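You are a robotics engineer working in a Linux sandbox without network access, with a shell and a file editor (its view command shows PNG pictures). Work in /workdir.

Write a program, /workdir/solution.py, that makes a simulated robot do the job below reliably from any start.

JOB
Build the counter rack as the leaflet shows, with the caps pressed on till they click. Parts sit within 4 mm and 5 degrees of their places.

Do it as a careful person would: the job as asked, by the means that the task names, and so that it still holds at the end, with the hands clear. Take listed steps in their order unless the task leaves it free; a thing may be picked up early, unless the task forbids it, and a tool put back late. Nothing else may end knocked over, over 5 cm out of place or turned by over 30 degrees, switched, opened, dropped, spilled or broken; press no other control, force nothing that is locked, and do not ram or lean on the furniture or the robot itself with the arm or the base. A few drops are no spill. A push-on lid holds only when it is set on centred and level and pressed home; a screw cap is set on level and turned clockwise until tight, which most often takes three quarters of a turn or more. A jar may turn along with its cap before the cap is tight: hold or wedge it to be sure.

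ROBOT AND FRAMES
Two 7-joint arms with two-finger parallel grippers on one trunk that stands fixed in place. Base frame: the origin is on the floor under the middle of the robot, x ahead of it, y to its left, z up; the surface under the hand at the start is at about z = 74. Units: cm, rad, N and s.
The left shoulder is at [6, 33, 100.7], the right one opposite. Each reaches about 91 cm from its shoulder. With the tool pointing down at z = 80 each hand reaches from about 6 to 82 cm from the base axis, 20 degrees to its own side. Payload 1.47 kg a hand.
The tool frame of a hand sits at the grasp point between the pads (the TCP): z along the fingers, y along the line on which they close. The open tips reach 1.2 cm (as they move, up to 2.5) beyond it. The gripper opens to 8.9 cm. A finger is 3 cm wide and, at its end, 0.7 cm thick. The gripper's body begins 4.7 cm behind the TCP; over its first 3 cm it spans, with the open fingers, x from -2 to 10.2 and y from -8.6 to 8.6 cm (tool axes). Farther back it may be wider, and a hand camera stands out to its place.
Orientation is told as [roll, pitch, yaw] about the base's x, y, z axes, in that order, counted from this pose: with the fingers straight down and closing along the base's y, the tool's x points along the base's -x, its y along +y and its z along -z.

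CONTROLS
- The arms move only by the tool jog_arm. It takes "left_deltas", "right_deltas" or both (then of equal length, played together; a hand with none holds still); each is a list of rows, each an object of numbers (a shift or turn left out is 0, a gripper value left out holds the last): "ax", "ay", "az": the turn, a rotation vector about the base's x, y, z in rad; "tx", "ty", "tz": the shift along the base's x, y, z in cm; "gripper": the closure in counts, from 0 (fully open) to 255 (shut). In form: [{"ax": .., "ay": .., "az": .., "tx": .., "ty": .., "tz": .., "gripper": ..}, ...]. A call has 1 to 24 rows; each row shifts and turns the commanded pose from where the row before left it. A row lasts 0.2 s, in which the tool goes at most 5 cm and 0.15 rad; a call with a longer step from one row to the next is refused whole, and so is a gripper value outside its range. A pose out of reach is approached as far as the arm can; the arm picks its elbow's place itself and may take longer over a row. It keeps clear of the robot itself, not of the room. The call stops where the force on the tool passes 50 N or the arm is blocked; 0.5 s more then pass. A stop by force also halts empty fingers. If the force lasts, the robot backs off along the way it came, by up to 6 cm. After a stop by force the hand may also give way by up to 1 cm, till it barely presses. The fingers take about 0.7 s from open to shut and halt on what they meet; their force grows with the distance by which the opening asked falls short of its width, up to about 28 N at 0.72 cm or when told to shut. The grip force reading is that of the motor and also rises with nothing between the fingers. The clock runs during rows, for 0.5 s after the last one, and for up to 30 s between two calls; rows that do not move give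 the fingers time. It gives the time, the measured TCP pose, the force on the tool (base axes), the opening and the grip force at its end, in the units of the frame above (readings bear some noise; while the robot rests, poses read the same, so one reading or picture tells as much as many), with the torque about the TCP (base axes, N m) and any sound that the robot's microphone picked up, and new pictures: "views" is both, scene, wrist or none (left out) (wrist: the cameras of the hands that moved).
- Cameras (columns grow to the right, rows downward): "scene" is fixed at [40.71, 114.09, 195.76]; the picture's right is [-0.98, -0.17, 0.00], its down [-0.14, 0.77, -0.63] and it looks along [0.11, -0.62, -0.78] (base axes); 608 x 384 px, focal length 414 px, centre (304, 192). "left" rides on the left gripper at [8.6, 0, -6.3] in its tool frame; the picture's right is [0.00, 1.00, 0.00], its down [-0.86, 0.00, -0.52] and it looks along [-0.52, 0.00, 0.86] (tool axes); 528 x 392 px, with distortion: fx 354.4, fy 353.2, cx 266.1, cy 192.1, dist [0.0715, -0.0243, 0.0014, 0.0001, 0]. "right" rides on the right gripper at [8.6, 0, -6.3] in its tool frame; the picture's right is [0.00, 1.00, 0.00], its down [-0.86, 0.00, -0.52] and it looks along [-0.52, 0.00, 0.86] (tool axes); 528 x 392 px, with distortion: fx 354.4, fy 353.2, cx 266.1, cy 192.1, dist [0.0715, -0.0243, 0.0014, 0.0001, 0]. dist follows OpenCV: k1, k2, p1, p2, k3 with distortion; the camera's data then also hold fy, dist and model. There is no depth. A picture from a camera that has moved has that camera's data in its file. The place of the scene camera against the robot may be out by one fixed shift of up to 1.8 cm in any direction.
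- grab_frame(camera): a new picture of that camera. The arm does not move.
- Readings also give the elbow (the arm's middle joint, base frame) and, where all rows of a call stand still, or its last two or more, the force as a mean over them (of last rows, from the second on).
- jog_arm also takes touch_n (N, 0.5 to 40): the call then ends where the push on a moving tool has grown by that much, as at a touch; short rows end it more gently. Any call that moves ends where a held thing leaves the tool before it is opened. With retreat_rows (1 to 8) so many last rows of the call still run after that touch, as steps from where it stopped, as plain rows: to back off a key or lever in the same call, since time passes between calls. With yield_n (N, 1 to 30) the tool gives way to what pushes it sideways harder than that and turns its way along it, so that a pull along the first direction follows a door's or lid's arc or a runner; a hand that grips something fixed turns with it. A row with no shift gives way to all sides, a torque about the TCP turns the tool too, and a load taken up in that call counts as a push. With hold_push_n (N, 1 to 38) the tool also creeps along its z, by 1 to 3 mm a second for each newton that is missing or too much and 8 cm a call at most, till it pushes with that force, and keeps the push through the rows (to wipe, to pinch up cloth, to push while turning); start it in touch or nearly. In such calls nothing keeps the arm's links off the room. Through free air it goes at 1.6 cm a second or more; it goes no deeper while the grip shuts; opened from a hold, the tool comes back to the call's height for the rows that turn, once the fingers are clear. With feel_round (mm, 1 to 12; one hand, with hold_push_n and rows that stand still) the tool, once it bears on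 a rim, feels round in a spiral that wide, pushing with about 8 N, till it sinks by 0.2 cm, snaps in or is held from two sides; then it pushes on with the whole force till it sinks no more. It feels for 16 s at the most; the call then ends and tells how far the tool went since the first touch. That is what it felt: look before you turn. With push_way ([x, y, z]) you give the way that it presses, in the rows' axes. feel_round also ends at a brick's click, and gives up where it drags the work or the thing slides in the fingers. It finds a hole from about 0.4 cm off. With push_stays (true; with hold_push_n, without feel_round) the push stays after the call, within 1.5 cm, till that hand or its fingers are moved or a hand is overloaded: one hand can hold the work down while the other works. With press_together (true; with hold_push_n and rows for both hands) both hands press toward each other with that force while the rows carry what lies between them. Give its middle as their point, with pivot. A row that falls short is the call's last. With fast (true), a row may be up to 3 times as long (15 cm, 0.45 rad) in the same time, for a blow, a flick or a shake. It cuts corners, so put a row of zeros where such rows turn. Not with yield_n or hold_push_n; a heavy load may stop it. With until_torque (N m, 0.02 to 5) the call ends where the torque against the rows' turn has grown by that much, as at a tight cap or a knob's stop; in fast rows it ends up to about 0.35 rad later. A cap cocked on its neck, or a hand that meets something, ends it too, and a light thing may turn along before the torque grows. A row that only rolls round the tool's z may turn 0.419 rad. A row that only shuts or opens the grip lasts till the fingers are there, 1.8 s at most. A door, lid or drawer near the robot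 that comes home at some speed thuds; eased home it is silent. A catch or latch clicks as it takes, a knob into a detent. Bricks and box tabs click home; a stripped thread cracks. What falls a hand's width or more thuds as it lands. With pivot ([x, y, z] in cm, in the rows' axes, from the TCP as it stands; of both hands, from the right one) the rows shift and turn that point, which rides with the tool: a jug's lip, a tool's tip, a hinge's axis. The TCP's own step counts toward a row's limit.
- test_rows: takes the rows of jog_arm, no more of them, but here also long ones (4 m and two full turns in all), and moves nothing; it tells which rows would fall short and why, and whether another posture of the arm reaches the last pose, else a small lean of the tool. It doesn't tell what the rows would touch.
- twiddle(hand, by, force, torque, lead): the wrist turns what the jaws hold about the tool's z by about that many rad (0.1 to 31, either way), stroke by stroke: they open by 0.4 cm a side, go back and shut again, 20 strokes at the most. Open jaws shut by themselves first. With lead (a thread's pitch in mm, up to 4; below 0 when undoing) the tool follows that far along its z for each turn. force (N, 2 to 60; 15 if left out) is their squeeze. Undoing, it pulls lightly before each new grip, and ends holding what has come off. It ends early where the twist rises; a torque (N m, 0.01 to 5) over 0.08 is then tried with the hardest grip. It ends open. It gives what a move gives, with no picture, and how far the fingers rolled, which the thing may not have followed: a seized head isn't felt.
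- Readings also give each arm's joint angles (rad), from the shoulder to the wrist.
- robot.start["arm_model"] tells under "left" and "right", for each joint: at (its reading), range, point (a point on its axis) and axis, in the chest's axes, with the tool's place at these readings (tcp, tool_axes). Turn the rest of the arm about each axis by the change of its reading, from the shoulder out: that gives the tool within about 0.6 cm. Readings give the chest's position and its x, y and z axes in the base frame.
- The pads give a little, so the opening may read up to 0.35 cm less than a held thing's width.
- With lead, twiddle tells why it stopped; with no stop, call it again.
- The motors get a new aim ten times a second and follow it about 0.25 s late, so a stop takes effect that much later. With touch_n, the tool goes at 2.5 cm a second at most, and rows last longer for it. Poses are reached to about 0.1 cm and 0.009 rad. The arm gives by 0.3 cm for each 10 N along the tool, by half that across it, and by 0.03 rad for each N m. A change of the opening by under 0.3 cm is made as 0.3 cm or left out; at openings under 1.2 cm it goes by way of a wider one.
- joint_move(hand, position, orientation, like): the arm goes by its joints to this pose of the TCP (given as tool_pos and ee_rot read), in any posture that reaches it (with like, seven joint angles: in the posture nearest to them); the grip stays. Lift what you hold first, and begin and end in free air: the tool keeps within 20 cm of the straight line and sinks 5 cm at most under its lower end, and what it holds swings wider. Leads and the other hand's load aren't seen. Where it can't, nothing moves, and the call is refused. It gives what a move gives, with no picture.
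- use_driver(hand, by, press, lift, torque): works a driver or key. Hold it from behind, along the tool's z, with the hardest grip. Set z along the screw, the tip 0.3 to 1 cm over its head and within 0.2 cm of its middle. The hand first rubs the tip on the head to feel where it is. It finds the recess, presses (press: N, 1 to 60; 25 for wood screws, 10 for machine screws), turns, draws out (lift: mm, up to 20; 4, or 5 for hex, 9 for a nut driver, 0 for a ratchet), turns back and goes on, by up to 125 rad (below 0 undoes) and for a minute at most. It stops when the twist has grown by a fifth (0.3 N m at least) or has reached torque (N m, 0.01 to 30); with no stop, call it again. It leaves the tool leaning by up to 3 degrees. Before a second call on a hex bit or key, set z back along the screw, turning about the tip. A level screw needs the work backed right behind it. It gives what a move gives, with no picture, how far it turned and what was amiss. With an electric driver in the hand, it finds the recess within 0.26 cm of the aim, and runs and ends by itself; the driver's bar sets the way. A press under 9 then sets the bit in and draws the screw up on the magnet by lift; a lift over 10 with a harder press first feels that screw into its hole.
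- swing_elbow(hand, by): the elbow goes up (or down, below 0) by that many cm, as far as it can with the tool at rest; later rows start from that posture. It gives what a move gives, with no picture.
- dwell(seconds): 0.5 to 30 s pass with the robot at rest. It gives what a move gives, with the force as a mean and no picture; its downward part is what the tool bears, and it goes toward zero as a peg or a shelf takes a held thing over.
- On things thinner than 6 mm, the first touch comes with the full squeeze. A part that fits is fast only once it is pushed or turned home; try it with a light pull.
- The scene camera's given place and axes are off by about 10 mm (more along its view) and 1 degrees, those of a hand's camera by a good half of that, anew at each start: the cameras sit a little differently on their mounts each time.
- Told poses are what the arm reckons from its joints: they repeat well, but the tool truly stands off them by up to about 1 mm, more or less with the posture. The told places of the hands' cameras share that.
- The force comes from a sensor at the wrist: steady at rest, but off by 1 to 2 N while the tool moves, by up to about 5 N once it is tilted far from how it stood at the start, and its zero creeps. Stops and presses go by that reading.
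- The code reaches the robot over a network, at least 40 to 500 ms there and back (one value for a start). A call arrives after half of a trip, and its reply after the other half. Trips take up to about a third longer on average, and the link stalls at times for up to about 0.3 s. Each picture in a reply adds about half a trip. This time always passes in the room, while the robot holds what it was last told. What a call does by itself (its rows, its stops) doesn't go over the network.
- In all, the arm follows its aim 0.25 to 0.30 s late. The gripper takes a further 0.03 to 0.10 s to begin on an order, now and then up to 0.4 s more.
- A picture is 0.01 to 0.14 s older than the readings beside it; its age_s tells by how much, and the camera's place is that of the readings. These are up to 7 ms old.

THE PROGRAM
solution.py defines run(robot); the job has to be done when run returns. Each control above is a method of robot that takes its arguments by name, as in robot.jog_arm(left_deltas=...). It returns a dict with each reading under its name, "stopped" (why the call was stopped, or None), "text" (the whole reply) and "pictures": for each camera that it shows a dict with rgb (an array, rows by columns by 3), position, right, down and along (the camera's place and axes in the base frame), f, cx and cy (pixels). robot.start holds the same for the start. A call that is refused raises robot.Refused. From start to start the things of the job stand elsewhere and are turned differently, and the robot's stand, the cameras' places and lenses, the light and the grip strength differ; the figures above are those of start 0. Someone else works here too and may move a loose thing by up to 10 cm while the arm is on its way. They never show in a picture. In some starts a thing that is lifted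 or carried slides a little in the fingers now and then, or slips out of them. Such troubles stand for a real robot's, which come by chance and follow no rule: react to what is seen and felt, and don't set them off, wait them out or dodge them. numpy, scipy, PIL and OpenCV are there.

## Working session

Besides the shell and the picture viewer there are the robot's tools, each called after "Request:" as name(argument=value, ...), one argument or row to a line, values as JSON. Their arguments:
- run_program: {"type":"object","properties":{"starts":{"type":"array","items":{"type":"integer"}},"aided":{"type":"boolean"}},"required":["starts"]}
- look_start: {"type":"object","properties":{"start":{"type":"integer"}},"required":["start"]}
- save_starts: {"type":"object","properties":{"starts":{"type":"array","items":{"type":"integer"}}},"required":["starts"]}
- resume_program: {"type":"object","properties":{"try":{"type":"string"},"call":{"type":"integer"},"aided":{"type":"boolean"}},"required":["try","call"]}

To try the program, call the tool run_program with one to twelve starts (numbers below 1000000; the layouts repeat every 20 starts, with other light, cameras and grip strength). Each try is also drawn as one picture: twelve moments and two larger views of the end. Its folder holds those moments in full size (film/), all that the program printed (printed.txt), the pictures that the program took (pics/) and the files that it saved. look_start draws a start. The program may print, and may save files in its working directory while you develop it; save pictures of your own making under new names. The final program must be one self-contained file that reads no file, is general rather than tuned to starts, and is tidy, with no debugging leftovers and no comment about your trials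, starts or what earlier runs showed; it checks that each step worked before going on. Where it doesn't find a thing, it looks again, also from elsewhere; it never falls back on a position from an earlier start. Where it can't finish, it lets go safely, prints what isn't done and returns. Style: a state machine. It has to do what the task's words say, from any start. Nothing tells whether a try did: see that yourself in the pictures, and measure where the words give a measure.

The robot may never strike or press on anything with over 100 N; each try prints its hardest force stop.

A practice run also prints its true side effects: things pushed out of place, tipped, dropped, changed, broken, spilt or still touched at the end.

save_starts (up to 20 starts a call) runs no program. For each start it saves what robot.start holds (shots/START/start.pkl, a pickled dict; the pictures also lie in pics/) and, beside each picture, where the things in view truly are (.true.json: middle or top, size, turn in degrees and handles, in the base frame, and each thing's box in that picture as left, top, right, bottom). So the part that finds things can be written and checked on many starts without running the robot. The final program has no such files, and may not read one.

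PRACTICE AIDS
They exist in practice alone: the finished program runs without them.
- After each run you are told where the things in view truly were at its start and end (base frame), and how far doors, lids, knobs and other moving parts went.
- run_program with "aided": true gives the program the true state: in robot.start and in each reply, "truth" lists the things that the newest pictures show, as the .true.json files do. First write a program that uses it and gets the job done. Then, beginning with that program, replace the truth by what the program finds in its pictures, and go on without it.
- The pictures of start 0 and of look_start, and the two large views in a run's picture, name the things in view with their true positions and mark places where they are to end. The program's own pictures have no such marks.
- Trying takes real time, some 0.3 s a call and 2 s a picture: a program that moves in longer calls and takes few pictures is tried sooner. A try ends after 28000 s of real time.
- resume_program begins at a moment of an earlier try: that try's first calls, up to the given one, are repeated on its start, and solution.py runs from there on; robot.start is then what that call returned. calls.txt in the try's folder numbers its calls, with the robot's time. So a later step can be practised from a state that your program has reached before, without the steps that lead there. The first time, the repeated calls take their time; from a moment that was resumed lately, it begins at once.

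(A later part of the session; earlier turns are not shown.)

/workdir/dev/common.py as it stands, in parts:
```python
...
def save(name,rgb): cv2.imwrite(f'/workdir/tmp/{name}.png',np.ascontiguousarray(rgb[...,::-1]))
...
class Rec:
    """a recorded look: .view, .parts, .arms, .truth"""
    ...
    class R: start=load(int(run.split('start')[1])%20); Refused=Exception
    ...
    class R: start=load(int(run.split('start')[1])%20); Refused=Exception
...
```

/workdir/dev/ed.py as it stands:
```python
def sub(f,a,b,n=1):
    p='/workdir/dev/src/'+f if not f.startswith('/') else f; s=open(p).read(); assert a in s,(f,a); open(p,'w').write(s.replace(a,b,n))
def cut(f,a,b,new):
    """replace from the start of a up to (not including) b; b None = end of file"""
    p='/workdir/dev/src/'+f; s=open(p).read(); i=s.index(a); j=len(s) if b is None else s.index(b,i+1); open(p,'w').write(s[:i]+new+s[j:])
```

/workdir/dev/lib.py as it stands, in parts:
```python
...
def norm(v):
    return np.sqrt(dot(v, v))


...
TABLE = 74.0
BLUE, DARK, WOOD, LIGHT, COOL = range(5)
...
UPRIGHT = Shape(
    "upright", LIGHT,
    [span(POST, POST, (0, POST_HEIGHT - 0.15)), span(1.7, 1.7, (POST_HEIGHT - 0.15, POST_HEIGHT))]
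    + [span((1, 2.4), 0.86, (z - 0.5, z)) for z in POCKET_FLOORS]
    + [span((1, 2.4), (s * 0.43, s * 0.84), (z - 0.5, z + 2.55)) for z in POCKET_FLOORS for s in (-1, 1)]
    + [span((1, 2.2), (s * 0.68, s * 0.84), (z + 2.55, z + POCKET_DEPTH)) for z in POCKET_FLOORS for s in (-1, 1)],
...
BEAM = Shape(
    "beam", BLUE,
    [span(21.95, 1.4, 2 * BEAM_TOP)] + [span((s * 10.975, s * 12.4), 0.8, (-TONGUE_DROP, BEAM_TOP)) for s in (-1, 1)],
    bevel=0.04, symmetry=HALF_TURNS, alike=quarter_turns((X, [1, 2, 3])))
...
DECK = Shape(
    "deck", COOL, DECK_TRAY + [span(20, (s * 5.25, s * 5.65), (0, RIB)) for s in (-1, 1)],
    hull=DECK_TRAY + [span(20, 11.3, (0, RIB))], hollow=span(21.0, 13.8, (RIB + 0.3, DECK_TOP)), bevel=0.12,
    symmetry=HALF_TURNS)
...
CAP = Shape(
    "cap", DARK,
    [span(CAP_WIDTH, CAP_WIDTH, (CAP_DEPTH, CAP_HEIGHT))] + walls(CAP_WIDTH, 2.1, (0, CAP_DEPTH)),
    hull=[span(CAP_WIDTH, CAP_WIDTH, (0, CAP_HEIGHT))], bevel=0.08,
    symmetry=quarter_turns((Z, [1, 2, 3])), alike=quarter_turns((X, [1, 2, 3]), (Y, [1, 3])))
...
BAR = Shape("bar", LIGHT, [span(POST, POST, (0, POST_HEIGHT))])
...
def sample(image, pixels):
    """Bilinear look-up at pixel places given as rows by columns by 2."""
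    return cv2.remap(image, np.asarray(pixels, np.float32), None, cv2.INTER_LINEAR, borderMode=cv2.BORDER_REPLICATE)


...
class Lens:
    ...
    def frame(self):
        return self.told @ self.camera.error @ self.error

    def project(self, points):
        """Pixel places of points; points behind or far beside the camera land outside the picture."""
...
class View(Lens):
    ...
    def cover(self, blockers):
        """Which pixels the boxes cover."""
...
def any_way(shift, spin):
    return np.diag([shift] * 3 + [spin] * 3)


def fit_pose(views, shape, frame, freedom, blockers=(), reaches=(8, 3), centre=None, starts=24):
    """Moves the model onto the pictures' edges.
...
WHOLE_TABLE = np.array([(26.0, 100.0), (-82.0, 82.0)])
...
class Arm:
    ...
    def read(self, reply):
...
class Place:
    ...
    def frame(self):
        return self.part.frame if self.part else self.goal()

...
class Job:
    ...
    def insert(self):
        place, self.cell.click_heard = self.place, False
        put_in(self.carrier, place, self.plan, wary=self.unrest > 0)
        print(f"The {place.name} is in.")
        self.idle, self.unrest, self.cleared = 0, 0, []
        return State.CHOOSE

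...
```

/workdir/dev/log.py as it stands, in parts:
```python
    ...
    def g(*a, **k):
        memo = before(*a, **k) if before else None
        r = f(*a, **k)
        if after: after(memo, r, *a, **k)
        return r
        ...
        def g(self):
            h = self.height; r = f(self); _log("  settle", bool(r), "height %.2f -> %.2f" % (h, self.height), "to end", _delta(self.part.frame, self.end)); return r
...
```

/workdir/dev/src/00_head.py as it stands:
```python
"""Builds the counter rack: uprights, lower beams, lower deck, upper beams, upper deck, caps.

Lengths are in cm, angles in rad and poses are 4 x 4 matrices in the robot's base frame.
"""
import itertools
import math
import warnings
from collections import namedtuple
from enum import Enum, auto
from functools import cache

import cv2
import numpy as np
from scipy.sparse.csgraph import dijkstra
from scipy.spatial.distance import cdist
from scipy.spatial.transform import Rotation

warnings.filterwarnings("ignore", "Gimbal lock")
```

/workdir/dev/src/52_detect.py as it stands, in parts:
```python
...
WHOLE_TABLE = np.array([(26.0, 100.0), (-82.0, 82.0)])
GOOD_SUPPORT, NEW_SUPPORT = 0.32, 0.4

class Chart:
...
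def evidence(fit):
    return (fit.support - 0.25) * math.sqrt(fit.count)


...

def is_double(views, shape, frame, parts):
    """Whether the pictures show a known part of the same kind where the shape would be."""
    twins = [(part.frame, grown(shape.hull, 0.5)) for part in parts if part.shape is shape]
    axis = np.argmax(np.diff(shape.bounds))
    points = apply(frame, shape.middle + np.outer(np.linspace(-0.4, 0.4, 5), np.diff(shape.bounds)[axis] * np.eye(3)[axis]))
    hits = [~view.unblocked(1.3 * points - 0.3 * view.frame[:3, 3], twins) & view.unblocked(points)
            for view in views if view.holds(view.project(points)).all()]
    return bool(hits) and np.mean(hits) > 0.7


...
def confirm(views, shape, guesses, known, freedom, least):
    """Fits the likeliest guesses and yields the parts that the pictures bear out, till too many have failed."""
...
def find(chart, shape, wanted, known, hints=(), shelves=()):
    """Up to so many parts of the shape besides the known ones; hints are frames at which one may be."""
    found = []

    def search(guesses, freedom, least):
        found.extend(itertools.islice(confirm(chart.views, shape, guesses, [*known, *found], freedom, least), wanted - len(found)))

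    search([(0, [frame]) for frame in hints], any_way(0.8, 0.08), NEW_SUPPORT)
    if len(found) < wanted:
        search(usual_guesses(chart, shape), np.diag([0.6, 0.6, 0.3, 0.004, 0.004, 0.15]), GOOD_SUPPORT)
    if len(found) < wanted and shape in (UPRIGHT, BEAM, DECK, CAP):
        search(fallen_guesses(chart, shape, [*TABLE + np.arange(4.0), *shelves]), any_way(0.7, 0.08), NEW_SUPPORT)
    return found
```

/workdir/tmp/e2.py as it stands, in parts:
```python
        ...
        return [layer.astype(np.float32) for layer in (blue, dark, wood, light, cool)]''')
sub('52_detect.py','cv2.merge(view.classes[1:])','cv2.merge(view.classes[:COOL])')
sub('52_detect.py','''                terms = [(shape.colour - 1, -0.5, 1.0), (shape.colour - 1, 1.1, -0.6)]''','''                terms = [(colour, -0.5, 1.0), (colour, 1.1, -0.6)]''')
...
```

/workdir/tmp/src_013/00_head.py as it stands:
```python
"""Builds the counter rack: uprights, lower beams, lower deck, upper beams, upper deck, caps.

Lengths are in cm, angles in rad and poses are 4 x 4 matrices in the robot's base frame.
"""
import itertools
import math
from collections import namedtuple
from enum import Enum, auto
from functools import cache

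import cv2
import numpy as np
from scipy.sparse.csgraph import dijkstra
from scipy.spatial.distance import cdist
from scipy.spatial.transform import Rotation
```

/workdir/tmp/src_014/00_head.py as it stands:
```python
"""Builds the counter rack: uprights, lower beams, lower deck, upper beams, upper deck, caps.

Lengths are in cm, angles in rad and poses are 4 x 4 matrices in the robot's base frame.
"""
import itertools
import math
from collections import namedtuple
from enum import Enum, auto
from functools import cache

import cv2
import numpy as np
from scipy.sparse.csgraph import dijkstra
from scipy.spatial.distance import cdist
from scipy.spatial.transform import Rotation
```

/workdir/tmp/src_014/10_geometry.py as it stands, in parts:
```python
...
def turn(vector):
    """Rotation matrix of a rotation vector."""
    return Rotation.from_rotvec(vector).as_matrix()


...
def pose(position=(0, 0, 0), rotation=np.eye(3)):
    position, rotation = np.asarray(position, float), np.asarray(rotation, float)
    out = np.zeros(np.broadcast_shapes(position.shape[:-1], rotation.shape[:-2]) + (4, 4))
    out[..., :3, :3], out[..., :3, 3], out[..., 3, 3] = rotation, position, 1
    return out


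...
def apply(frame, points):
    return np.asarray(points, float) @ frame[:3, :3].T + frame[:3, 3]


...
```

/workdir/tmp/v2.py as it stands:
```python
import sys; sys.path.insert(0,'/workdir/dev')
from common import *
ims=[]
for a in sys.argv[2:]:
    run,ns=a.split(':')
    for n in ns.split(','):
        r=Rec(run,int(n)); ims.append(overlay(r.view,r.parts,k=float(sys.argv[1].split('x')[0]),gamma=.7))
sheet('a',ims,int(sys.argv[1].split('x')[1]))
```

```bash
cd /workdir; cat dev/src/40_camera.py dev/src/62_grasps.py dev/src/64_places.py
```

```text
# --------------------------------------------------------------------------------------
# Pictures
# --------------------------------------------------------------------------------------

def ramp(value, low, high):
    return np.clip((value - low) / (high - low), 0, 1)


def sample(image, pixels):
    """Bilinear look-up at pixel places given as rows by columns by 2."""
    return cv2.remap(image, np.asarray(pixels, np.float32), None, cv2.INTER_LINEAR, borderMode=cv2.BORDER_REPLICATE)


class Camera:
    """What has been learnt about one hand camera: its mounting error, the doubt left in that, and how it shows the table."""

    def __init__(self):
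        self.error, self.doubt = pose(), 1.0
        self.table_tone = np.array([0.14, 0.0, 4.9])

    def classify(self, rgb):
        """For each pixel, how much it looks blue, dark, wooden, light, and light with a cool tint."""
        logs = np.log(cv2.GaussianBlur(rgb.astype(np.float32), (0, 0), 0.7) + 8)
        red, green, blue = cv2.split(logs)
        tone = cv2.merge([green - (red + blue) / 2, (blue - red) / 2, (red + green + blue) / 3])
        coarse = cv2.blur(tone, (5, 5))[::4, ::4].reshape(-1, 3)
        table = coarse[(coarse[:, 0] > 0.085) & (np.abs(coarse[:, 1]) < 0.16) & (coarse[:, 2] > 3.9)]
        if len(table) > 0.04 * len(coarse):
            self.table_tone = np.array([*np.median(table[:, :2], 0), np.percentile(table[:, 2], 55)])
        greenness, blueness, brightness = cv2.split(tone - self.table_tone.astype(np.float32))
        blue, wood = ramp(blueness, 0.12, 0.24), ramp(-blueness, 0.12, 0.22)
        green = (1 - blue - wood) * ramp(greenness / self.table_tone[0], -0.6, -0.3) * ramp(brightness, -1.0, -0.75)
        plain = 1 - blue - wood - green
        dark, light = plain * ramp(-brightness, 0.17, 0.37), plain * ramp(brightness, -0.52, -0.32)
        glare = ramp(rgb.max(-1), 243, 253)
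        cool = light * ((1 - glare) * ramp(cv2.GaussianBlur(blueness, (0, 0), 1.1), -0.018, 0.0) + 0.5 * glare)
        return [layer.astype(np.float32) for layer in (blue, dark, wood, light, cool)]


def pierces(start, ends, boxes):
    """Whether the lines from one start to the ends pass through any of the boxes."""
    rays = ends - start
    rays = np.where(np.abs(rays) < 1e-9, 1e-9, rays)[:, None]
    a, b = (boxes[:, :, 0] - start) / rays, (boxes[:, :, 1] - start) / rays
    enter, leave = np.minimum(a, b).max(2), np.maximum(a, b).min(2)
    return ((enter < leave) & (enter < 1) & (leave > 0)).any(1)


class Lens:
    """The geometry of a picture: where it was taken and how points project into it."""

    def __init__(self, told, focal, centre, distortion, size, camera, blockers=()):
        self.told, self.focal, self.centre, self.distortion, self.size = told, focal, centre, distortion, size
        self.camera, self.blockers, self.error = camera, list(blockers), pose()

    @property
    def frame(self):
        return self.told @ self.camera.error @ self.error

    def project(self, points):
        """Pixel places of points; points behind or far beside the camera land outside the picture."""
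        local = apply(inverse(self.frame), points)
        depth = np.maximum(local[..., 2], 0.5)
        x, y = np.clip(local[..., 0] / depth, -3, 3), np.clip(local[..., 1] / depth, -3, 3)
        k1, k2, p1, p2, k3 = self.distortion
        r2 = np.minimum(x * x + y * y, 1.2)
        gain = 1 + r2 * (k1 + r2 * (k2 + r2 * k3))
        pixels = np.stack([x * gain + 2 * p1 * x * y + p2 * (r2 + 2 * x * x),
                           y * gain + 2 * p2 * x * y + p1 * (r2 + 2 * y * y)], -1) * self.focal + self.centre
        return np.where(local[..., 2:] > 0.5, pixels, -5000.0)

    def holds(self, pixels, margin=2):
        return ((pixels > margin) & (pixels < self.size - 1 - margin)).all(-1)

    def unblocked(self, points, blockers=()):
        """Whether each point is in plain sight; a blocker is a frame with boxes in it."""
        eye = self.frame[:3, 3]
        free = np.ones(len(points), bool)
        if not len(points):
            return free
        middle = points.mean(0)
        ray, spread = middle - eye, norm(points - middle).max()
        for frame, boxes in [*self.blockers, *blockers]:
            low, high = boxes[:, :, 0].min(0), boxes[:, :, 1].max(0)
            offset = apply(frame, (low + high) / 2) - eye
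            if norm(offset - np.clip(offset @ ray / (ray @ ray), 0, 1) * ray) < spread + norm(high - low) / 2:
                back = inverse(frame)
                free[free] = ~pierces(apply(back, eye), apply(back, points[free]), boxes)
        return free


class View(Lens):
    """A picture with its colour classes."""

    def __init__(self, picture, camera, blockers=()):
        axes = np.stack([picture["right"], picture["down"], picture["along"]], 1)
        self.rgb = np.ascontiguousarray(np.asarray(picture["rgb"])[..., :3], np.float32)
        super().__init__(pose(picture["position"], Rotation.from_matrix(axes).as_matrix()),
                         np.array([picture["f"], picture.get("fy", picture["f"])]),
                         np.array([picture["cx"], picture["cy"]]) - 0.5,
                         np.array(picture.get("dist", np.zeros(5)), float),
                         np.array(self.rgb.shape[1::-1]), camera, blockers)
        self.classes = camera.classify(self.rgb)

    def cover(self, blockers):
        """Which pixels the boxes cover."""
        mask = np.zeros(self.rgb.shape[:2], np.uint8)
        for frame, boxes in blockers:
            for pixels in self.project(apply(frame, box_corners(boxes))):
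                if pixels.min() > -4000:
                    cv2.fillConvexPoly(mask, cv2.convexHull(pixels.astype(np.int32)), 1)
        return mask
# --------------------------------------------------------------------------------------
# Grasps, as tool poses in the part's frame
# --------------------------------------------------------------------------------------

Grasps = namedtuple("Grasps", "tools widths costs askew")
FINGER_ROOM = 1.1
HAND_BALLS = np.array([(0, 0, 0.5, 3.0), (0, 3.5, -4.5, 3.4), (0, -3.5, -4.5, 3.4), (0, 0, -10.5, 5.8),
                       (0, 0, -17, 5.8), (9.2, 0, -8.5, 3.6), (0, 0, -26, 8.5)])


def backed(tools, distance):
    """The tool poses, drawn back along their fingers."""
    return shifted(tools, -distance * tools[..., :3, 2])


def pinches(shape, centres, closing, width, depths, cost=0.0, askew=False, angles=range(0, 360, 15)):
    """Grasps that close along one line round the centres, with the tips so deep beyond them."""
    first = -Z if abs(closing[2]) < 0.5 else Y
    tools, costs = [], []
    for centre, depth, angle, sign in itertools.product(np.array(centres, float), depths, angles, (1, -1)):
        approach = math.cos(angle * DEG) * first + math.sin(angle * DEG) * cross(closing, first)
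        tools.append(pose(centre + approach * (depth - tip_reach(width)), axes_from(approach, sign * closing)))
        costs.append(cost + 0.1 * norm(centre - shape.middle) + 0.8 * (max(depths) - depth))
    tools, hand, part = np.array(tools), hand_solid(width + 0.4, width + FINGER_ROOM), solid(pose(), shape.hull)
    free = np.min([body_gaps(backed(tools, distance), hand, part) for distance in (0, 2, 4)], 0) > 0.15
    return Grasps(tools[free], np.full(free.sum(), width), np.array(costs)[free], np.full(free.sum(), askew))


def corner_pinches(shape, centres, width, depths):
    """Grasps on a square part that are turned against its faces, for where the arm can do no better."""
    return [pinches(shape, centres, heading((quarter + angle) * DEG),
                    round(width * math.sqrt(2) * math.cos((45 - abs(angle)) * DEG), 2), depths,
                    cost=1.0 + abs(angle) / 15, askew=True, angles=range(-90, 91, 15))
            for quarter in (0, 90) for angle in (-30, -15, 15, 30, 45)]


@cache
def grasps_of(shape):
    if shape is UPRIGHT:
        along = [(0, 0, z) for z in (2.5, 6.3, 9.8, 11.5, 13.2, 16.5, 20.2)]
        groups = [pinches(shape, along, closing, POST, (0.55, 1.5)) for closing in (X, Y)]
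        groups += corner_pinches(shape, [(0, 0, 11.5), (0, 0, 20.2)], POST, (1.8,))
    elif shape is BEAM:
        along = [(x, 0, 0) for x in range(-8, 9, 2)]
        angles = [side + tilt for side in (0, 180) for tilt in range(-60, 61, 15)]
        groups = [pinches(shape, along, Y, 1.4, (0.0, 0.75), angles=angles),
                  pinches(shape, along, Y, 1.4, (-0.35,), cost=3.0, angles=range(-30, 31, 15)),
                  pinches(shape, along, Z, 2.2, (0.35, 0.9), cost=0.8, angles=angles)]
    elif shape is DECK:
        angles, depths = range(-60, 61, 10), (0.3, 0.65, 0.95)
        groups = [pinches(shape, [(x, y, 2.2) for x in (-4, -2, 0, 2, 4) for y in (-7.05, 7.05)], Y, 0.3, depths, angles=angles),
                  pinches(shape, [(x, y, 2.2) for x in (-10.65, 10.65) for y in (-2, 0, 2)], X, 0.3, depths, 3.0, angles=angles)]
        groups = [group._replace(costs=group.costs + 0.3 * np.abs(dot(group.tools[:, :2, 3], cross(group.tools[:, :3, 1], Z)[:, :2])))
                  for group in groups]
    else:
        centre = [(0, 0, 1.0)]
        groups = [pinches(shape, centre, closing, CAP_WIDTH, (-0.1, 0.3, 0.7)) for closing in (X, Y)]
        groups += corner_pinches(shape, centre, CAP_WIDTH, (0.3, 0.7))
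    return Grasps(*(np.concatenate(column) for column in zip(*groups)))


@cache
def twins_of(shape):
    """For each turn that leaves the shape as it is, which grasp each grasp turns into."""
    tools = grasps_of(shape).tools
    return np.array([cdist((symmetry @ tools).reshape(-1, 16), tools.reshape(-1, 16)).argmin(1) for symmetry in shape.symmetry])


def crowding(first, second, least_gap=0.2):
    """Cost of having one hand at each of the first tool poses and the other at each of the second."""
    one, two = (HAND_BALLS[:, :3] @ np.swapaxes(tools[:, :3, :3], 1, 2) + tools[:, None, :3, 3] for tools in (first, second))
    gaps = np.full((len(first), len(second)), FAR)
    for a, b in np.ndindex(len(HAND_BALLS), len(HAND_BALLS)):
        np.minimum(gaps, cdist(one[:, a], two[:, b]) - HAND_BALLS[a, 3] - HAND_BALLS[b, 3], out=gaps)
    spread = ramp(cdist(one[:, -1], two[:, -1]), 20.0, 42.0)
    return np.where(gaps > least_gap, 0.25 * (FAR - gaps) + 2.0 * (1 - spread), np.inf).astype(np.float32)


@cache
def crowding_of(shape):
    """Crowding for all pairs of grasps, with room to spare for a part that will not sit just as planned."""
    return crowding(grasps_of(shape).tools, grasps_of(shape).tools, 0.7)
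# --------------------------------------------------------------------------------------
# The places of the parts in the rack, and the way into each
# --------------------------------------------------------------------------------------

RACK_TOP = TABLE + PLATE + POST_HEIGHT
Step = namedtuple("Step", "frame look", defaults=(False,))


def level_frame(position, along):
    return pose(position, turn(yaw_of(along) * Z))


def raised(frame, height):
    return shifted(frame, height * Z)


class Place:
    """Where a part belongs. Its goal follows from where the things that bear it really are.

    The way in is a list of the part's frames that ends right over the goal. The hand leaves by
    drawing back along its fingers and then, where it would stand among the uprights, by rising.
    """

    shape, drops, draw_back, rise_to = None, (0.0,), 8.0, 0.0

    def __init__(self, name, bearers):
        self.name, self.bearers, self.part = name, bearers, None

    @property
    def frame(self):
        return self.part.frame if self.part else self.goal()

    def fill(self, part):
        self.part, part.done, part.frame = part, True, self.goal()

    def vacate(self):
        self.part.done, self.part = False, None

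    def goal(self):
        raise NotImplementedError

    def way_in(self, goal):
        raise NotImplementedError

    def key_points(self):
        """Points of the part at which it has to fit, in its own frame."""
        return self.shape.corners

    def confined(self, frame):
        """The part's frame as it is seen, held to what the place allows."""
        return frame

    def misfit(self, frame, aim):
        return norm(apply(frame, self.key_points()) - apply(aim, self.key_points())).max()


class Base(Place):
    shape = PLINTH


class Socket(Place):
    shape = UPRIGHT

    def __init__(self, name, base, x, y):
        super().__init__(name, [base])
        self.seat = level_frame((x, y, PLATE), -x * X)

    def goal(self):
        return self.bearers[0].frame @ self.seat

    def way_in(self, goal):
        return [Step(raised(goal, 9.5)), Step(raised(goal, 6.0), look=True)]

    def key_points(self):
        return np.array([(0, 0, 0.0), (0, 0, 8.0), (2.0, 0, 4.0)])


class Pockets(Place):
    """A beam has only 2 mm of play between its uprights, so it is swung in between them end by end."""

    shape, drops, draw_back, rise_to = BEAM, (0.0, 0.4, 0.8, 1.2), 4.0, RACK_TOP + 5.0

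    def __init__(self, name, sockets, floor):
        super().__init__(name, sockets)
        self.floor = floor

    def goal(self):
        a, b = (apply(socket.frame, (POST / 2, 0, self.floor + TONGUE_DROP)) for socket in self.bearers)
        return level_frame((a + b) / 2, b - a)

    def way_in(self, goal):
        along, over = goal[:3, 0], raised(goal, POCKET_DEPTH + 0.8)
        side = -np.sign(goal[0, 1])
        aside = side * goal[:3, 1]
        swung = turned(over, -side * 6.5 * DEG * Z, apply(over, 12.4 * X))
        beside = shifted(swung, 2.6 * aside - 0.6 * along)
        return [Step(raised(beside, RACK_TOP + 4.0 - beside[2, 3])), Step(beside, look=True),
                Step(shifted(swung, -0.6 * along)), Step(shifted(swung, 0.22 * along)),
                Step(shifted(over, 0.22 * along)), Step(over)]

    def key_points(self):
        return np.array([(-12.0, 0, 0), (12.0, 0, 0)])

    def confined(self, frame):
        """Between its uprights, the beam's ends are hard to see, but it cannot be off along its length."""
        goal = self.goal()
        along, aside, over = apply(inverse(goal), frame[:3, 3])
        return shifted(frame, (np.clip(along, -0.15, 0.15) - along) * goal[:3, 0]) if abs(aside) < 1.0 and over < 5.0 else frame


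class Shelf(Place):
    shape, draw_back, rise_to = DECK, 4.0, RACK_TOP + 5.0

    def __init__(self, name, beams, sockets):
        super().__init__(name, [*beams, *sockets])

    def goal(self):
        beams, posts = (np.array([place.frame for place in group]) for group in (self.bearers[:2], self.bearers[2:]))
        along = unit(beams[0, :3, 0] + np.sign(beams[0, :3, 0] @ beams[1, :3, 0]) * beams[1, :3, 0])
        centre = beams[:, :3, 3].mean(0) + (BEAM_TOP - RIB) * Z
        between_posts = (posts[:, :3, 3] + posts[:, :3, 2] * (centre[2] - posts[:, 2:3, 3])).mean(0)
        return level_frame(centre + along * ((between_posts - centre) @ along), along)

    def way_in(self, goal):
        over_pockets = TABLE + PLATE + POCKET_FLOORS[1] + POCKET_DEPTH + 0.2 - goal[2, 3]
        last = [Step(raised(goal, 1.6), look=True)] if over_pockets > 3 else []
        return [Step(raised(goal, RACK_TOP + 4.5 - goal[2, 3]), look=True), Step(raised(goal, over_pockets), look=True), *last]

    def key_points(self):
        return np.array([(x, y, RIB) for x in (-10.5, 10.5) for y in (-6.0, 6.0)])


class PostTop(Place):
    shape, draw_back, clicked, presses = CAP, 7.0, False, 0

    def vacate(self):
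        super().vacate()
        self.clicked, self.presses = False, 0

    def goal(self):
        return self.bearers[0].frame @ pose((POST_HEIGHT - CAP_DEPTH) * Z)

    def way_in(self, goal):
        return [Step(raised(goal, 6.0)), Step(raised(goal, CAP_DEPTH + 0.8), look=True)]


class Spot(Place):
    """A free spot on the table."""

    drops = (0.0, 0.3, 0.6, 1.0)

    def __init__(self, shape, frame):
        super().__init__("table", [])
        self.shape, self.rest = shape, frame

    def fill(self, part):
        part.frame = self.rest

    def goal(self):
        return self.rest

    def way_in(self, goal):
        return [Step(raised(goal, 6.0), look=True), Step(raised(goal, 1.5))]


def rack_places(plinth):
    """The places in the order of the leaflet's steps. Within a step the far side comes first."""
    base = Base("plinth", [])
    base.part = plinth
    far, left = np.sign(plinth.frame[0, 1]), np.sign(plinth.frame[1, 0])
    rows = {name: [Socket(f"{name} {end} upright", base, 13.5 * left * x, 6.5 * far * y) for end, x in (("left", 1), ("right", -1))]
            for name, y in (("far", 1), ("near", -1))}
    sockets = [*rows["far"], *rows["near"]]
    places = list(sockets)
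    for level, floor in zip(("lower", "upper"), POCKET_FLOORS):
        beams = [Pockets(f"{level} {name} beam", row, floor) for name, row in rows.items()]
        places += [*beams, Shelf(f"{level} deck", beams, sockets)]
    return places + [PostTop(f"cap of the {socket.name}", [socket]) for socket in sockets]
```

```bash
cd /workdir; export OMP_NUM_THREADS=1 OPENBLAS_NUM_THREADS=1; cat dev/src/10_geometry.py | sed -n 1,91p; cat > tmp/lean.py <<'E'
def colour_volume(views, colour, known):
    """For each cubic centimetre over the table, how far the pictures agree that something unknown of the colour fills it."""
    grid = np.stack(np.meshgrid(*(np.arange(*limits) + 0.5 for limits in ROOM), indexing="ij"), -1)
    volume = np.zeros(grid.shape[:3], np.float32)
    for view in views:
        same, every = (cv2.dilate(view.cover([*view.blockers, *(part.blocker for part in parts)]), np.ones((5, 5)))
                       for parts in ([part for part in known if min(part.shape.colour, LIGHT) == colour], known))
        shown = cv2.dilate(view.classes[colour], np.ones((3, 3)))
        votes = np.pad((shown * (1 - same) - 3 * (1 - shown) * (1 - every))[1:-1, 1:-1], 1)
        volume += sample(votes, view.project(grid).reshape(len(grid), -1, 2)).reshape(volume.shape)
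    return np.pad(np.clip(volume / 5, -1, 1), 1, constant_values=-1)

ROOM = np.array([*WHOLE_TABLE, (TABLE, TABLE + 27)])
def leaning_guesses(views, shape, known):
    """Frames in any attitude at which the shape would just fill a patch of its colour."""
    volume, random = colour_volume(views, min(shape.colour, LIGHT), known), np.random.default_rng(0)
    half = np.diff((BAR if shape is UPRIGHT else shape).bounds)[:, 0] / 2
    inner = random.uniform(-1, 1, (40, 3)) * np.maximum(half - 1.0, 0)
    outer = inner[:24] + np.where(np.eye(3)[np.arange(24) % 3], np.sign(inner[:24] + 1e-9 * random.normal(size=(24,3))) * (half + 2.0) - inner[:24], 0)

    def scores(frames):
        points = np.vstack([inner, outer]) @ np.swapaxes(frames[..., :3, :3], -1, -2) + frames[..., None, :3, 3]
        values = map_coordinates(volume, np.moveaxis(points - ROOM[:, 0] + 0.5, -1, 0), order=1, mode="nearest")
        return values[..., :len(inner)].mean(-1) - 0.3 * values[..., len(inner):].mean(-1)

    seeds = np.argwhere(volume > 0.5) + ROOM[:, 0] - 0.5
    if not len(seeds):
        return []
    frames = pose(random.choice(seeds, 6000), Rotation.random(6000, random).as_matrix())
    for spread in np.geomspace(1.0, 0.08, 16):
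        frames = frames[np.argsort(-scores(frames))[:int(20 + 180 * spread)]]
        steps = spread * random.normal(size=(len(frames), 40, 6)) * (2, 2, 2, 0.25, 0.25, 0.25)
        steps[:, 0] = 0
        tries = pose(frames[:, None, :3, 3] + steps[..., :3], turn(steps[..., 3:].reshape(-1, 3)).reshape(-1, 40, 3, 3) @ frames[:, None, :3, :3])
        frames = tries[np.arange(len(tries)), scores(tries).argmax(1)]
    return [(score, frame @ pose(-shape.middle)) for score, frame in zip(scores(frames), frames)], volume
E
cat > tmp/ln1.py <<'E'
import sys,os,time; sys.path.insert(0,'/workdir/dev')
from common import *; import lib as L; from lib import *
from scipy.ndimage import map_coordinates
np.set_printoptions(precision=2,suppress=True,linewidth=200)
exec(open('tmp/lean.py').read())
run,a,b=sys.argv[1],int(sys.argv[2]),int(sys.argv[3]); shape=globals()[sys.argv[4]]
ns=sorted(int(f[:-4]) for f in os.listdir(f'runs/{run}/rec')); ns=[n for n in ns if a<n<=b]
cams={}; R=[Rec(run,n,cams) for n in ns]; V=[r.view for r in R]; known=R[-1].parts
t=time.time(); G,vol=leaning_guesses(V,shape,known); print(time.time()-t,(vol>.5).sum())
for s,f in sorted(G,key=lambda g:-g[0])[:10]: print('%.2f'%s,apply(f,shape.middle),f[:3,2],f[:3,0])
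im=np.hstack([vol.max(2),vol.max(1)]); save('a',cv2.resize(np.dstack([(127+127*im).astype(np.uint8)]*3),None,fx=5,fy=5,interpolation=0))
E
python3 tmp/ln1.py 022_start41 550 586 DECK
```

```text
# --------------------------------------------------------------------------------------
# Geometry
# --------------------------------------------------------------------------------------

X, Y, Z = np.eye(3)
DEG = math.pi / 180
TOOL_DOWN = np.diag([-1.0, 1.0, -1.0])


def norm(v):
    return np.sqrt(dot(v, v))


def dot(a, b):
    return np.einsum("...i,...i->...", a, b)


def cross(a, b):
    return np.stack([a[..., 1] * b[..., 2] - a[..., 2] * b[..., 1],
                     a[..., 2] * b[..., 0] - a[..., 0] * b[..., 2],
                     a[..., 0] * b[..., 1] - a[..., 1] * b[..., 0]], -1)


def unit(v):
    v = np.asarray(v, float)
    return v / np.maximum(norm(v), 1e-12)[..., None]


def wrap(angle):
    return (angle + math.pi) % (2 * math.pi) - math.pi


def turn(vector):
    """Rotation matrix of a rotation vector."""
    return Rotation.from_rotvec(vector).as_matrix()


def turn_vector(matrix):
    return Rotation.from_matrix(matrix).as_rotvec()


def pose(position=(0, 0, 0), rotation=np.eye(3)):
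    position, rotation = np.asarray(position, float), np.asarray(rotation, float)
    out = np.zeros(np.broadcast_shapes(position.shape[:-1], rotation.shape[:-2]) + (4, 4))
    out[..., :3, :3], out[..., :3, 3], out[..., 3, 3] = rotation, position, 1
    return out


def inverse(frame):
    back = np.swapaxes(frame[..., :3, :3], -1, -2)
    return pose(-(back @ frame[..., :3, 3:])[..., 0], back)


def apply(frame, points):
    return np.asarray(points, float) @ frame[:3, :3].T + frame[:3, 3]


def shifted(frame, shift):
    out = frame.copy()
    out[..., :3, 3] += shift
    return out


def turned(frame, vector, centre):
    """The frame after a turn about a point, both given in the base frame."""
    rotation = turn(vector)
    return pose(centre - rotation @ centre, rotation) @ frame


def difference(a, b):
    """Shift and rotation vector that take frame a to frame b."""
    return b[..., :3, 3] - a[..., :3, 3], turn_vector(b[..., :3, :3] @ np.swapaxes(a[..., :3, :3], -1, -2))


def between(a, b, share):
    shift, spin = difference(a, b)
    return pose(a[:3, 3] + share * shift, turn(share * spin) @ a[:3, :3])


def axes_from(approach, closing):
    """Tool rotation with z along the approach and y along the closing line."""
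    approach, closing = np.broadcast_arrays(unit(approach), unit(closing))
    return np.stack([cross(closing, approach), closing, approach], -1)


def heading(angle):
    return np.stack([np.cos(angle), np.sin(angle), np.zeros_like(angle, float)], -1)


def yaw_of(vector):
    return np.arctan2(vector[..., 1], vector[..., 0])
1.2595207691192627 1216
1.14 [59.74 18.77 86.25] [-0.22 -0.92 -0.32] [-0.21 -0.28  0.94]
1.14 [61.14 18.59 85.63] [-0.23 -0.93 -0.29] [-0.02 -0.29  0.96]
1.14 [59.81 18.79 86.05] [-0.22 -0.92 -0.32] [-0.19 -0.28  0.94]
1.14 [59.86 18.67 86.4 ] [-0.2  -0.92 -0.33] [-0.19 -0.29  0.94]
1.14 [59.72 18.96 85.77] [-0.24 -0.92 -0.3 ] [-0.18 -0.26  0.95]
1.14 [59.75 18.79 86.02] [-0.23 -0.92 -0.32] [-0.2  -0.27  0.94]
1.14 [60.36 18.55 86.46] [-0.21 -0.92 -0.32] [-0.13 -0.3   0.94]
1.14 [60.56 18.73 86.04] [-0.22 -0.92 -0.31] [-0.12 -0.29  0.95]
1.13 [61.02 18.66 85.54] [-0.27 -0.92 -0.27] [-0.   -0.28  0.96]
1.13 [60.62 18.65 85.81] [0.23 0.92 0.3 ] [ 0.07  0.29 -0.95]
```

View /workdir/tmp/a.png

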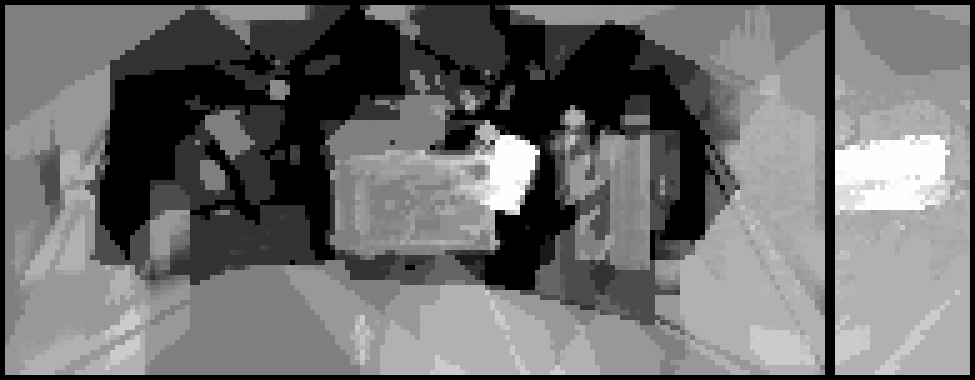

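```bash
cd /workdir; export OMP_NUM_THREADS=1 OPENBLAS_NUM_THREADS=1; cp -r dev/src tmp/src_022; python3 - <<'E'
import sys; sys.path.insert(0,'dev')
from ed import *
f='52_detect.py'
sub('00_head.py','from scipy.sparse','from scipy.ndimage import map_coordinates\nfrom scipy.sparse')
sub(f,'GOOD_SUPPORT, NEW_SUPPORT =','ROOM = np.array([*WHOLE_TABLE, (TABLE, TABLE + 28)])\nGOOD_SUPPORT, NEW_SUPPORT =')
sub(f,'def is_double(','''def colour_volume(views, colour, known):
    """For each cubic centimetre of the room, how far the pictures agree that something unknown of the colour fills it."""
    grid = np.stack(np.meshgrid(*(np.arange(*limits) + 0.5 for limits in ROOM), indexing="ij"), -1)
    volume = np.zeros(grid.shape[:3], np.float32)
    for view in views:
        alike, every = (cv2.dilate(view.cover([*view.blockers, *(part.blocker for part in parts)]), np.ones((5, 5)))
                        for parts in ([part for part in known if min(part.shape.colour, LIGHT) == colour], known))
        shown = cv2.dilate(view.classes[colour], np.ones((3, 3)))
        votes = np.pad((shown * (1 - alike) - 3 * (1 - shown) * (1 - every))[1:-1, 1:-1], 1)
        volume += sample(votes, view.project(grid).reshape(len(grid), -1, 2)).reshape(volume.shape)
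    return np.clip(volume / 5, -1, 1)


def leaning_guesses(views, shape, known):
    """Frames in any attitude at which the shape would just fill a patch of its colour, found by a narrowing random search."""
    volume, random = colour_volume(views, min(shape.colour, LIGHT), known), np.random.default_rng(0)
    seeds = np.argwhere(volume > 0.3) + ROOM[:, 0] + 0.5
    if not len(seeds):
        return []
    chosen = random.choice(np.nonzero(np.isinf(shape.spacing) & ~shape.printed)[0], 60)
    probes = shape.points[chosen] - shape.middle + np.array([-0.4, 1.5])[:, None, None] * shape.normals[chosen].sum(1)

    def scores(frames):
        places = np.einsum("nij,kpj->iknp", frames[:, :3, :3], probes) + (frames[:, :3, 3] - ROOM[:, 0] - 0.5).T[:, None, :, None]
        inside, outside = map_coordinates(volume, places, order=1, mode="grid-constant", cval=-1.0).mean(2)
        return inside - 0.3 * outside

    frames = pose(random.choice(seeds, 8000), Rotation.random(8000, random).as_matrix())
    for spread in np.geomspace(1.0, 0.08, 16):
        frames = np.repeat(frames[np.argsort(-scores(frames))[:round(200 * spread)]], 40, 0)
        steps = spread * random.normal(size=(len(frames), 6)) * (np.arange(len(frames)) % 40 > 0)[:, None]
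        frames = pose(frames[:, :3, 3] + 2.0 * steps[:, :3], turn(0.25 * steps[:, 3:]) @ frames[:, :3, :3])
        frames = frames[scores(frames).reshape(-1, 40).argmax(1) + np.arange(0, len(frames), 40)]
    blockers = [part.blocker for part in known]
    fits = [fit_pose(views, shape, frame @ pose(-shape.middle), any_way(1.0, 0.12), blockers, (16, 8, 3)) for frame in frames]
    return [(evidence(fit), [fit.frame]) for fit in fits]


def is_double(''')
sub(f,'''any_way(0.7, 0.08), NEW_SUPPORT)
    return found''','''any_way(0.7, 0.08), NEW_SUPPORT)
    if len(found) < wanted and shape in (UPRIGHT, BEAM, DECK, CAP):
        search(leaning_guesses(chart.views, shape, [*known, *found]), any_way(0.4, 0.04), NEW_SUPPORT)
    return found''')
E
python3 dev/build.py
cat > tmp/ln2.py <<'E'
import sys,os,time; sys.path.insert(0,'/workdir/dev')
from common import *; import lib as L; from lib import *
np.set_printoptions(precision=2,suppress=True,linewidth=200)
NAMES={UPRIGHT:"rack upright", BEAM:"rack beam", DECK:"rack deck", CAP:"upright cap"}
for arg in sys.argv[1:]:
    run,a,b,sh=arg.split(':'); a,b=int(a),int(b); shape=globals()[sh]
    ns=sorted(int(f[:-4]) for f in os.listdir(f'runs/{run}/rec')); ns=[n for n in ns if a<n<=b]
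    cams={}; R=[Rec(run,n,cams) for n in ns]; V=[r.view for r in R]; known=R[-1].parts
    T={tuple(t['centre']):t['tilt'] for r in R for t in r.truth or () if t['name']==NAMES[shape] and min([norm(p.centre-t['centre']) for p in known if p.shape is shape]+[9])>1.5}
    t=time.time(); G=leaning_guesses(V,shape,known); print(arg,'%.1fs'%(time.time()-t),T)
    for s,(f,) in sorted(G,key=lambda g:-g[0])[:4]: print('   %.2f'%s,apply(f,shape.bounds.mean(1)),f[:3,2],f[:3,0])
    for p in itertools.islice(confirm(V,shape,G,known,any_way(.4,.04),NEW_SUPPORT),1): print('  FOUND',apply(p.frame,shape.bounds.mean(1)),p.frame[:3,2], fit_pose(V,shape,p.frame,any_way(.1,.01),[q.blocker for q in known],(2,))[1:])
E
python3 tmp/ln2.py 022_start41:550:586:DECK 022_start41:586:622:DECK 022_start41:622:660:DECK 013_start0:481:513:DECK 022_start33:146:179:UPRIGHT 022_start33:299:334:BEAM 022_start36:542:576:BEAM 021_start35:675:712:DECK 013_start9:736:773:CAP 013_start9:866:901:CAP
```

```text
022_start41:550:586:DECK 1.9s {(59.9, 18.4, 84.5): 73}
   -2.63 [97.27  5.65 92.44] [ 1.   -0.01 -0.02] [-0.01 -1.   -0.  ]
   -2.69 [97.08 15.02 90.07] [ 1.   -0.04 -0.04] [ 0.04  1.   -0.03]
   -2.70 [97.68 11.85 93.48] [-1.   -0.01  0.01] [-0.01  1.    0.  ]
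   -2.70 [97.37 15.87 90.25] [-0.99 -0.1   0.04] [ 0.09 -0.99 -0.07]
022_start41:586:622:DECK 2.0s {(59.9, 18.4, 84.5): 73}
   -2.82 [93.45 11.82 94.54] [-0.81  0.01 -0.58] [-0.07 -1.    0.07]
   -2.84 [94.32  8.98 93.41] [ 0.82 -0.01  0.57] [0.   1.   0.02]
   -2.90 [93.97  4.82 93.31] [0.79 0.01 0.62] [ 0.05 -1.   -0.05]
   -3.07 [94.08  4.41 93.78] [ 0.83 -0.    0.56] [ 0.05  1.   -0.07]
022_start41:622:660:DECK 2.1s {(59.9, 18.4, 84.5): 73}
   -3.41 [93.18  9.43 92.55] [0.75 0.02 0.66] [ 0.07 -1.   -0.04]
   -3.51 [94.02  8.59 92.52] [0.82 0.01 0.58] [-0.03  1.    0.02]
   -3.67 [94.18 11.6  93.11] [-0.83 -0.01 -0.56] [ 0.06 -1.   -0.07]
   -3.71 [94.69  2.95 92.1 ] [-0.76  0.07 -0.65] [ 0.18 -0.94 -0.31]
013_start0:481:513:DECK 3.3s {(73.2, 6.0, 94.2): 1}
   -1.06 [79.96  7.2  85.73] [-0.96  0.27 -0.04] [ 0.05  0.04 -1.  ]
   -1.16 [79.29  8.72 86.75] [-0.98 -0.02 -0.18] [ 0.17  0.18 -0.97]
   -1.78 [79.63  6.12 85.67] [-0.95  0.32 -0.03] [-0.   -0.1  -0.99]
   -1.91 [78.11  7.08 89.17] [-0.96 -0.06 -0.27] [ 0.23  0.37 -0.9 ]
022_start33:146:179:UPRIGHT 2.2s {(77.0, -4.4, 76.0): 85}
   0.77 [76.22 -5.17 76.42] [ 0.75  0.65 -0.09] [-0.45  0.42 -0.79]
   -3.86 [97.71 -4.48 86.67] [ 0.22  0.97 -0.06] [ 0.67 -0.2  -0.72]
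   -3.88 [96.97 -1.29 87.22] [ 0.27 -0.85 -0.46] [ 0.64  0.52 -0.57]
   -3.89 [96.87 -1.49 87.19] [ 0.29 -0.83 -0.47] [ 0.63  0.54 -0.56]
022_start33:299:334:BEAM 2.7s {(57.9, -28.9, 76.1): 84}
   7.34 [ 58.05 -28.85  76.12] [ 0.74  0.67 -0.07] [ 0.67 -0.73  0.11]
   4.32 [ 58.22 -28.77  75.82] [0.16 0.29 0.95] [ 0.67 -0.73  0.11]
   4.28 [ 58.05 -28.86  76.18] [-0.35 -0.46 -0.82] [ 0.67 -0.73  0.12]
   4.08 [ 58.21 -28.77  75.84] [-0.16 -0.29 -0.94] [ 0.67 -0.73  0.11]
  FOUND [ 58.07 -28.83  76.12] [-0.74 -0.67  0.06] (np.float64(0.58456649014662), np.float64(565.4000000000001))
022_start36:542:576:BEAM 2.6s {(75.2, -28.1, 74.7): 90}
   9.53 [ 75.13 -28.05  74.68] [ 0.06 -1.    0.01] [-1.   -0.06 -0.  ]
   9.43 [ 75.14 -28.05  74.68] [ 0.06 -1.    0.  ] [1.   0.06 0.  ]
   9.00 [ 75.13 -28.05  74.68] [ 0.06 -1.   -0.  ] [-1.   -0.06 -0.  ]
   5.58 [ 75.09 -28.03  74.75] [-0.03  0.48 -0.88] [-1.   -0.07 -0.  ]
  FOUND [ 75.13 -28.08  74.7 ] [-0.06  1.   -0.  ] (np.float64(0.6490580101440627), np.float64(526.4000000000001))
021_start35:675:712:DECK 3.0s {(64.0, 25.2, 75.4): 0}
   8.40 [64.02 25.24 76.34] [-0.01 -0.02 -1.  ] [-1.   -0.02  0.01]
   8.06 [64.   25.21 75.49] [0.   0.01 1.  ] [-1.   -0.03  0.  ]
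   2.11 [67.65 21.72 76.42] [-0.   -0.01 -1.  ] [ 0.03 -1.    0.01]
   2.11 [67.58 21.72 76.53] [ 0.   -0.02 -1.  ] [ 0.03 -1.    0.02]
  FOUND [64.02 25.23 76.36] [-0.01 -0.02 -1.  ] (np.float64(0.5890162568130066), np.float64(669.2))
013_start9:736:773:CAP 1.5s {(44.4, -26.0, 75.3): 90}
   2.01 [ 84.   -37.41  76.11] [0.24 0.97 0.01] [-0.85  0.21  0.48]
   1.41 [ 84.52 -37.47  75.87] [-0.    1.    0.04] [ 0.99 -0.    0.15]
   1.12 [ 84.12 -37.96  75.58] [0.54 0.84 0.09] [ 0.72 -0.51  0.48]
   0.92 [ 83.82 -37.6   76.04] [ 0.49  0.86 -0.13] [-0.87  0.49 -0.01]
  FOUND [ 84.08 -37.39  76.2 ] [0.22 0.97 0.01] (np.float64(0.5930587656417358), np.float64(43.2))
013_start9:866:901:CAP 1.5s {(68.7, -17.7, 74.9): 180}
   2.89 [ 85.02 -27.49  75.65] [ 0.54 -0.13  0.83] [-0.79 -0.42  0.45]
   2.25 [ 85.24 -27.35  75.98] [-0.13 -0.99  0.03] [ 0.82 -0.09  0.56]
   1.33 [ 85.97 -20.94  75.48] [ 0.69 -0.02  0.72] [-0.57 -0.63  0.53]
   1.04 [ 86.25 -20.77  74.88] [0.74 0.02 0.67] [-0.52 -0.62  0.59]
```

```bash
cd /workdir; export OMP_NUM_THREADS=1 OPENBLAS_NUM_THREADS=1; python3 - <<'E'
import sys; sys.path.insert(0,'dev')
from ed import *
f='52_detect.py'
sub(f,'''        volume += sample(votes, view.project(grid).reshape(len(grid), -1, 2)).reshape(volume.shape)
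''','''        eye = view.frame[:3, 3]
        beyond = (eye + (grid - eye) * (eye[2] - TABLE) / np.maximum(eye[2] - grid[..., 2:], 1.0))[..., :2]
        before_table = ((beyond > WHOLE_TABLE[:, 0] + 5) & (beyond < WHOLE_TABLE[:, 1] - 5)).all(-1)
        volume += np.minimum(sample(votes, view.project(grid).reshape(len(grid), -1, 2)).reshape(volume.shape), before_table)
''')
sub(f,'''shape in (UPRIGHT, BEAM, DECK, CAP):
        search(leaning''','''shape in (UPRIGHT, BEAM, DECK):
        search(leaning''')
E
python3 dev/build.py
python3 tmp/ln2.py 022_start41:550:586:DECK 022_start41:586:622:DECK 022_start41:622:660:DECK 013_start0:481:513:DECK 013_start0:513:548:DECK 022_start33:146:179:UPRIGHT  021_start35:675:712:DECK; python3 tmp/v2.py 0.62x4 013_start0:$(ls runs/013_start0/rec | sort -n | awk -F. '$1>481 && $1<=513{printf "%s%s",s,$1; s=","}')
```

```text
022_start41:550:586:DECK 3.9s {(59.9, 18.4, 84.5): 73}
   -1.64 [62.85 11.7  84.25] [ 0.9  -0.44 -0.05] [-0.1  -0.31  0.94]
   -1.82 [61.24 16.96 84.59] [-0.53 -0.79 -0.3 ] [ 0.16  0.26 -0.95]
   -2.08 [61.92 16.77 82.75] [-0.67 -0.71 -0.22] [-0.13  0.4  -0.91]
   -2.09 [60.74 16.7  84.02] [0.52 0.8  0.29] [-0.11 -0.27  0.96]
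022_start41:586:622:DECK 4.1s {(59.9, 18.4, 84.5): 73}
   0.46 [60.18 17.57 84.47] [0.31 0.93 0.22] [-0.11 -0.19  0.97]
   0.45 [60.15 17.58 84.4 ] [0.3  0.93 0.22] [ 0.11  0.2  -0.98]
   0.34 [60.21 17.55 84.42] [0.3  0.93 0.22] [-0.11 -0.19  0.98]
   0.31 [60.11 17.61 84.56] [0.29 0.93 0.22] [ 0.1   0.2  -0.97]
  FOUND [60.   18.43 84.51] [0.3  0.91 0.29] (np.float64(0.4856503984685), np.float64(785.2))
022_start41:622:660:DECK 3.4s {(59.9, 18.4, 84.5): 73}
   -2.63 [59.57 13.68 85.11] [-0.87 -0.28 -0.41] [ 0.3   0.37 -0.88]
   -2.88 [62.84 15.59 84.31] [-0.58 -0.72 -0.38] [ 0.31  0.23 -0.92]
   -3.09 [60.87 12.37 87.06] [-0.81 -0.54 -0.21] [-0.1   0.48 -0.87]
   -3.09 [61.13 12.76 86.96] [-0.79 -0.57 -0.21] [-0.2   0.57 -0.8 ]
013_start0:481:513:DECK 3.6s {(73.2, 6.0, 94.2): 1}
   -1.75 [77.35 12.56 85.97] [-0.75 -0.64 -0.16] [-0.14 -0.09  0.99]
   -1.84 [77.3  12.58 85.44] [-0.74 -0.67 -0.1 ] [ 0.12  0.02 -0.99]
   -1.87 [77.21 13.03 86.  ] [-0.69 -0.72 -0.08] [-0.11 -0.01  0.99]
   -1.92 [77.22 12.72 85.87] [-0.72 -0.68 -0.08] [-0.11 -0.    0.99]
013_start0:513:548:DECK 3.7s {(73.2, 6.0, 94.2): 1}
   -1.65 [74.15  5.44 94.29] [-0.64 -0.19 -0.74] [ 0.19  0.9  -0.4 ]
   -1.65 [74.36  6.84 93.52] [-0.67 -0.25 -0.7 ] [ 0.16  0.87 -0.46]
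   -1.66 [74.44  7.5  93.2 ] [-0.7  -0.26 -0.66] [-0.14 -0.86  0.49]
   -1.72 [74.71  8.04 93.19] [-0.66 -0.27 -0.7 ] [-0.15 -0.86  0.48]
022_start33:146:179:UPRIGHT 3.1s {(77.0, -4.4, 76.0): 85}
   3.73 [77.55 -4.96 75.42] [-0.75 -0.66  0.08] [-0.09 -0.02 -1.  ]
   3.32 [77.57 -4.89 75.45] [ 0.75  0.66 -0.08] [-0.11  0.01 -0.99]
   2.26 [77.71 -4.83 76.83] [ 0.75  0.66 -0.08] [0.06 0.05 1.  ]
   2.21 [77.71 -4.84 76.82] [ 0.75  0.66 -0.08] [0.06 0.05 1.  ]
  FOUND [77.2  -4.37 76.15] [-0.75 -0.65  0.09] (np.float64(0.5973287781336656), np.float64(768.8000000000001))
021_start35:675:712:DECK 3.9s {(64.0, 25.2, 75.4): 0}
   8.46 [64.02 25.24 76.35] [-0.01 -0.02 -1.  ] [ 1.    0.03 -0.01]
   8.25 [63.99 25.22 75.52] [0.01 0.   1.  ] [-1.   -0.03  0.01]
   8.25 [63.99 25.22 75.52] [0.01 0.   1.  ] [-1.   -0.03  0.01]
   8.24 [63.99 25.22 75.52] [0.01 0.   1.  ] [-1.   -0.03  0.01]
  FOUND [64.01 25.23 76.36] [-0.01 -0.02 -1.  ] (np.float64(0.5888181642564989), np.float64(669.2000000000002))
```

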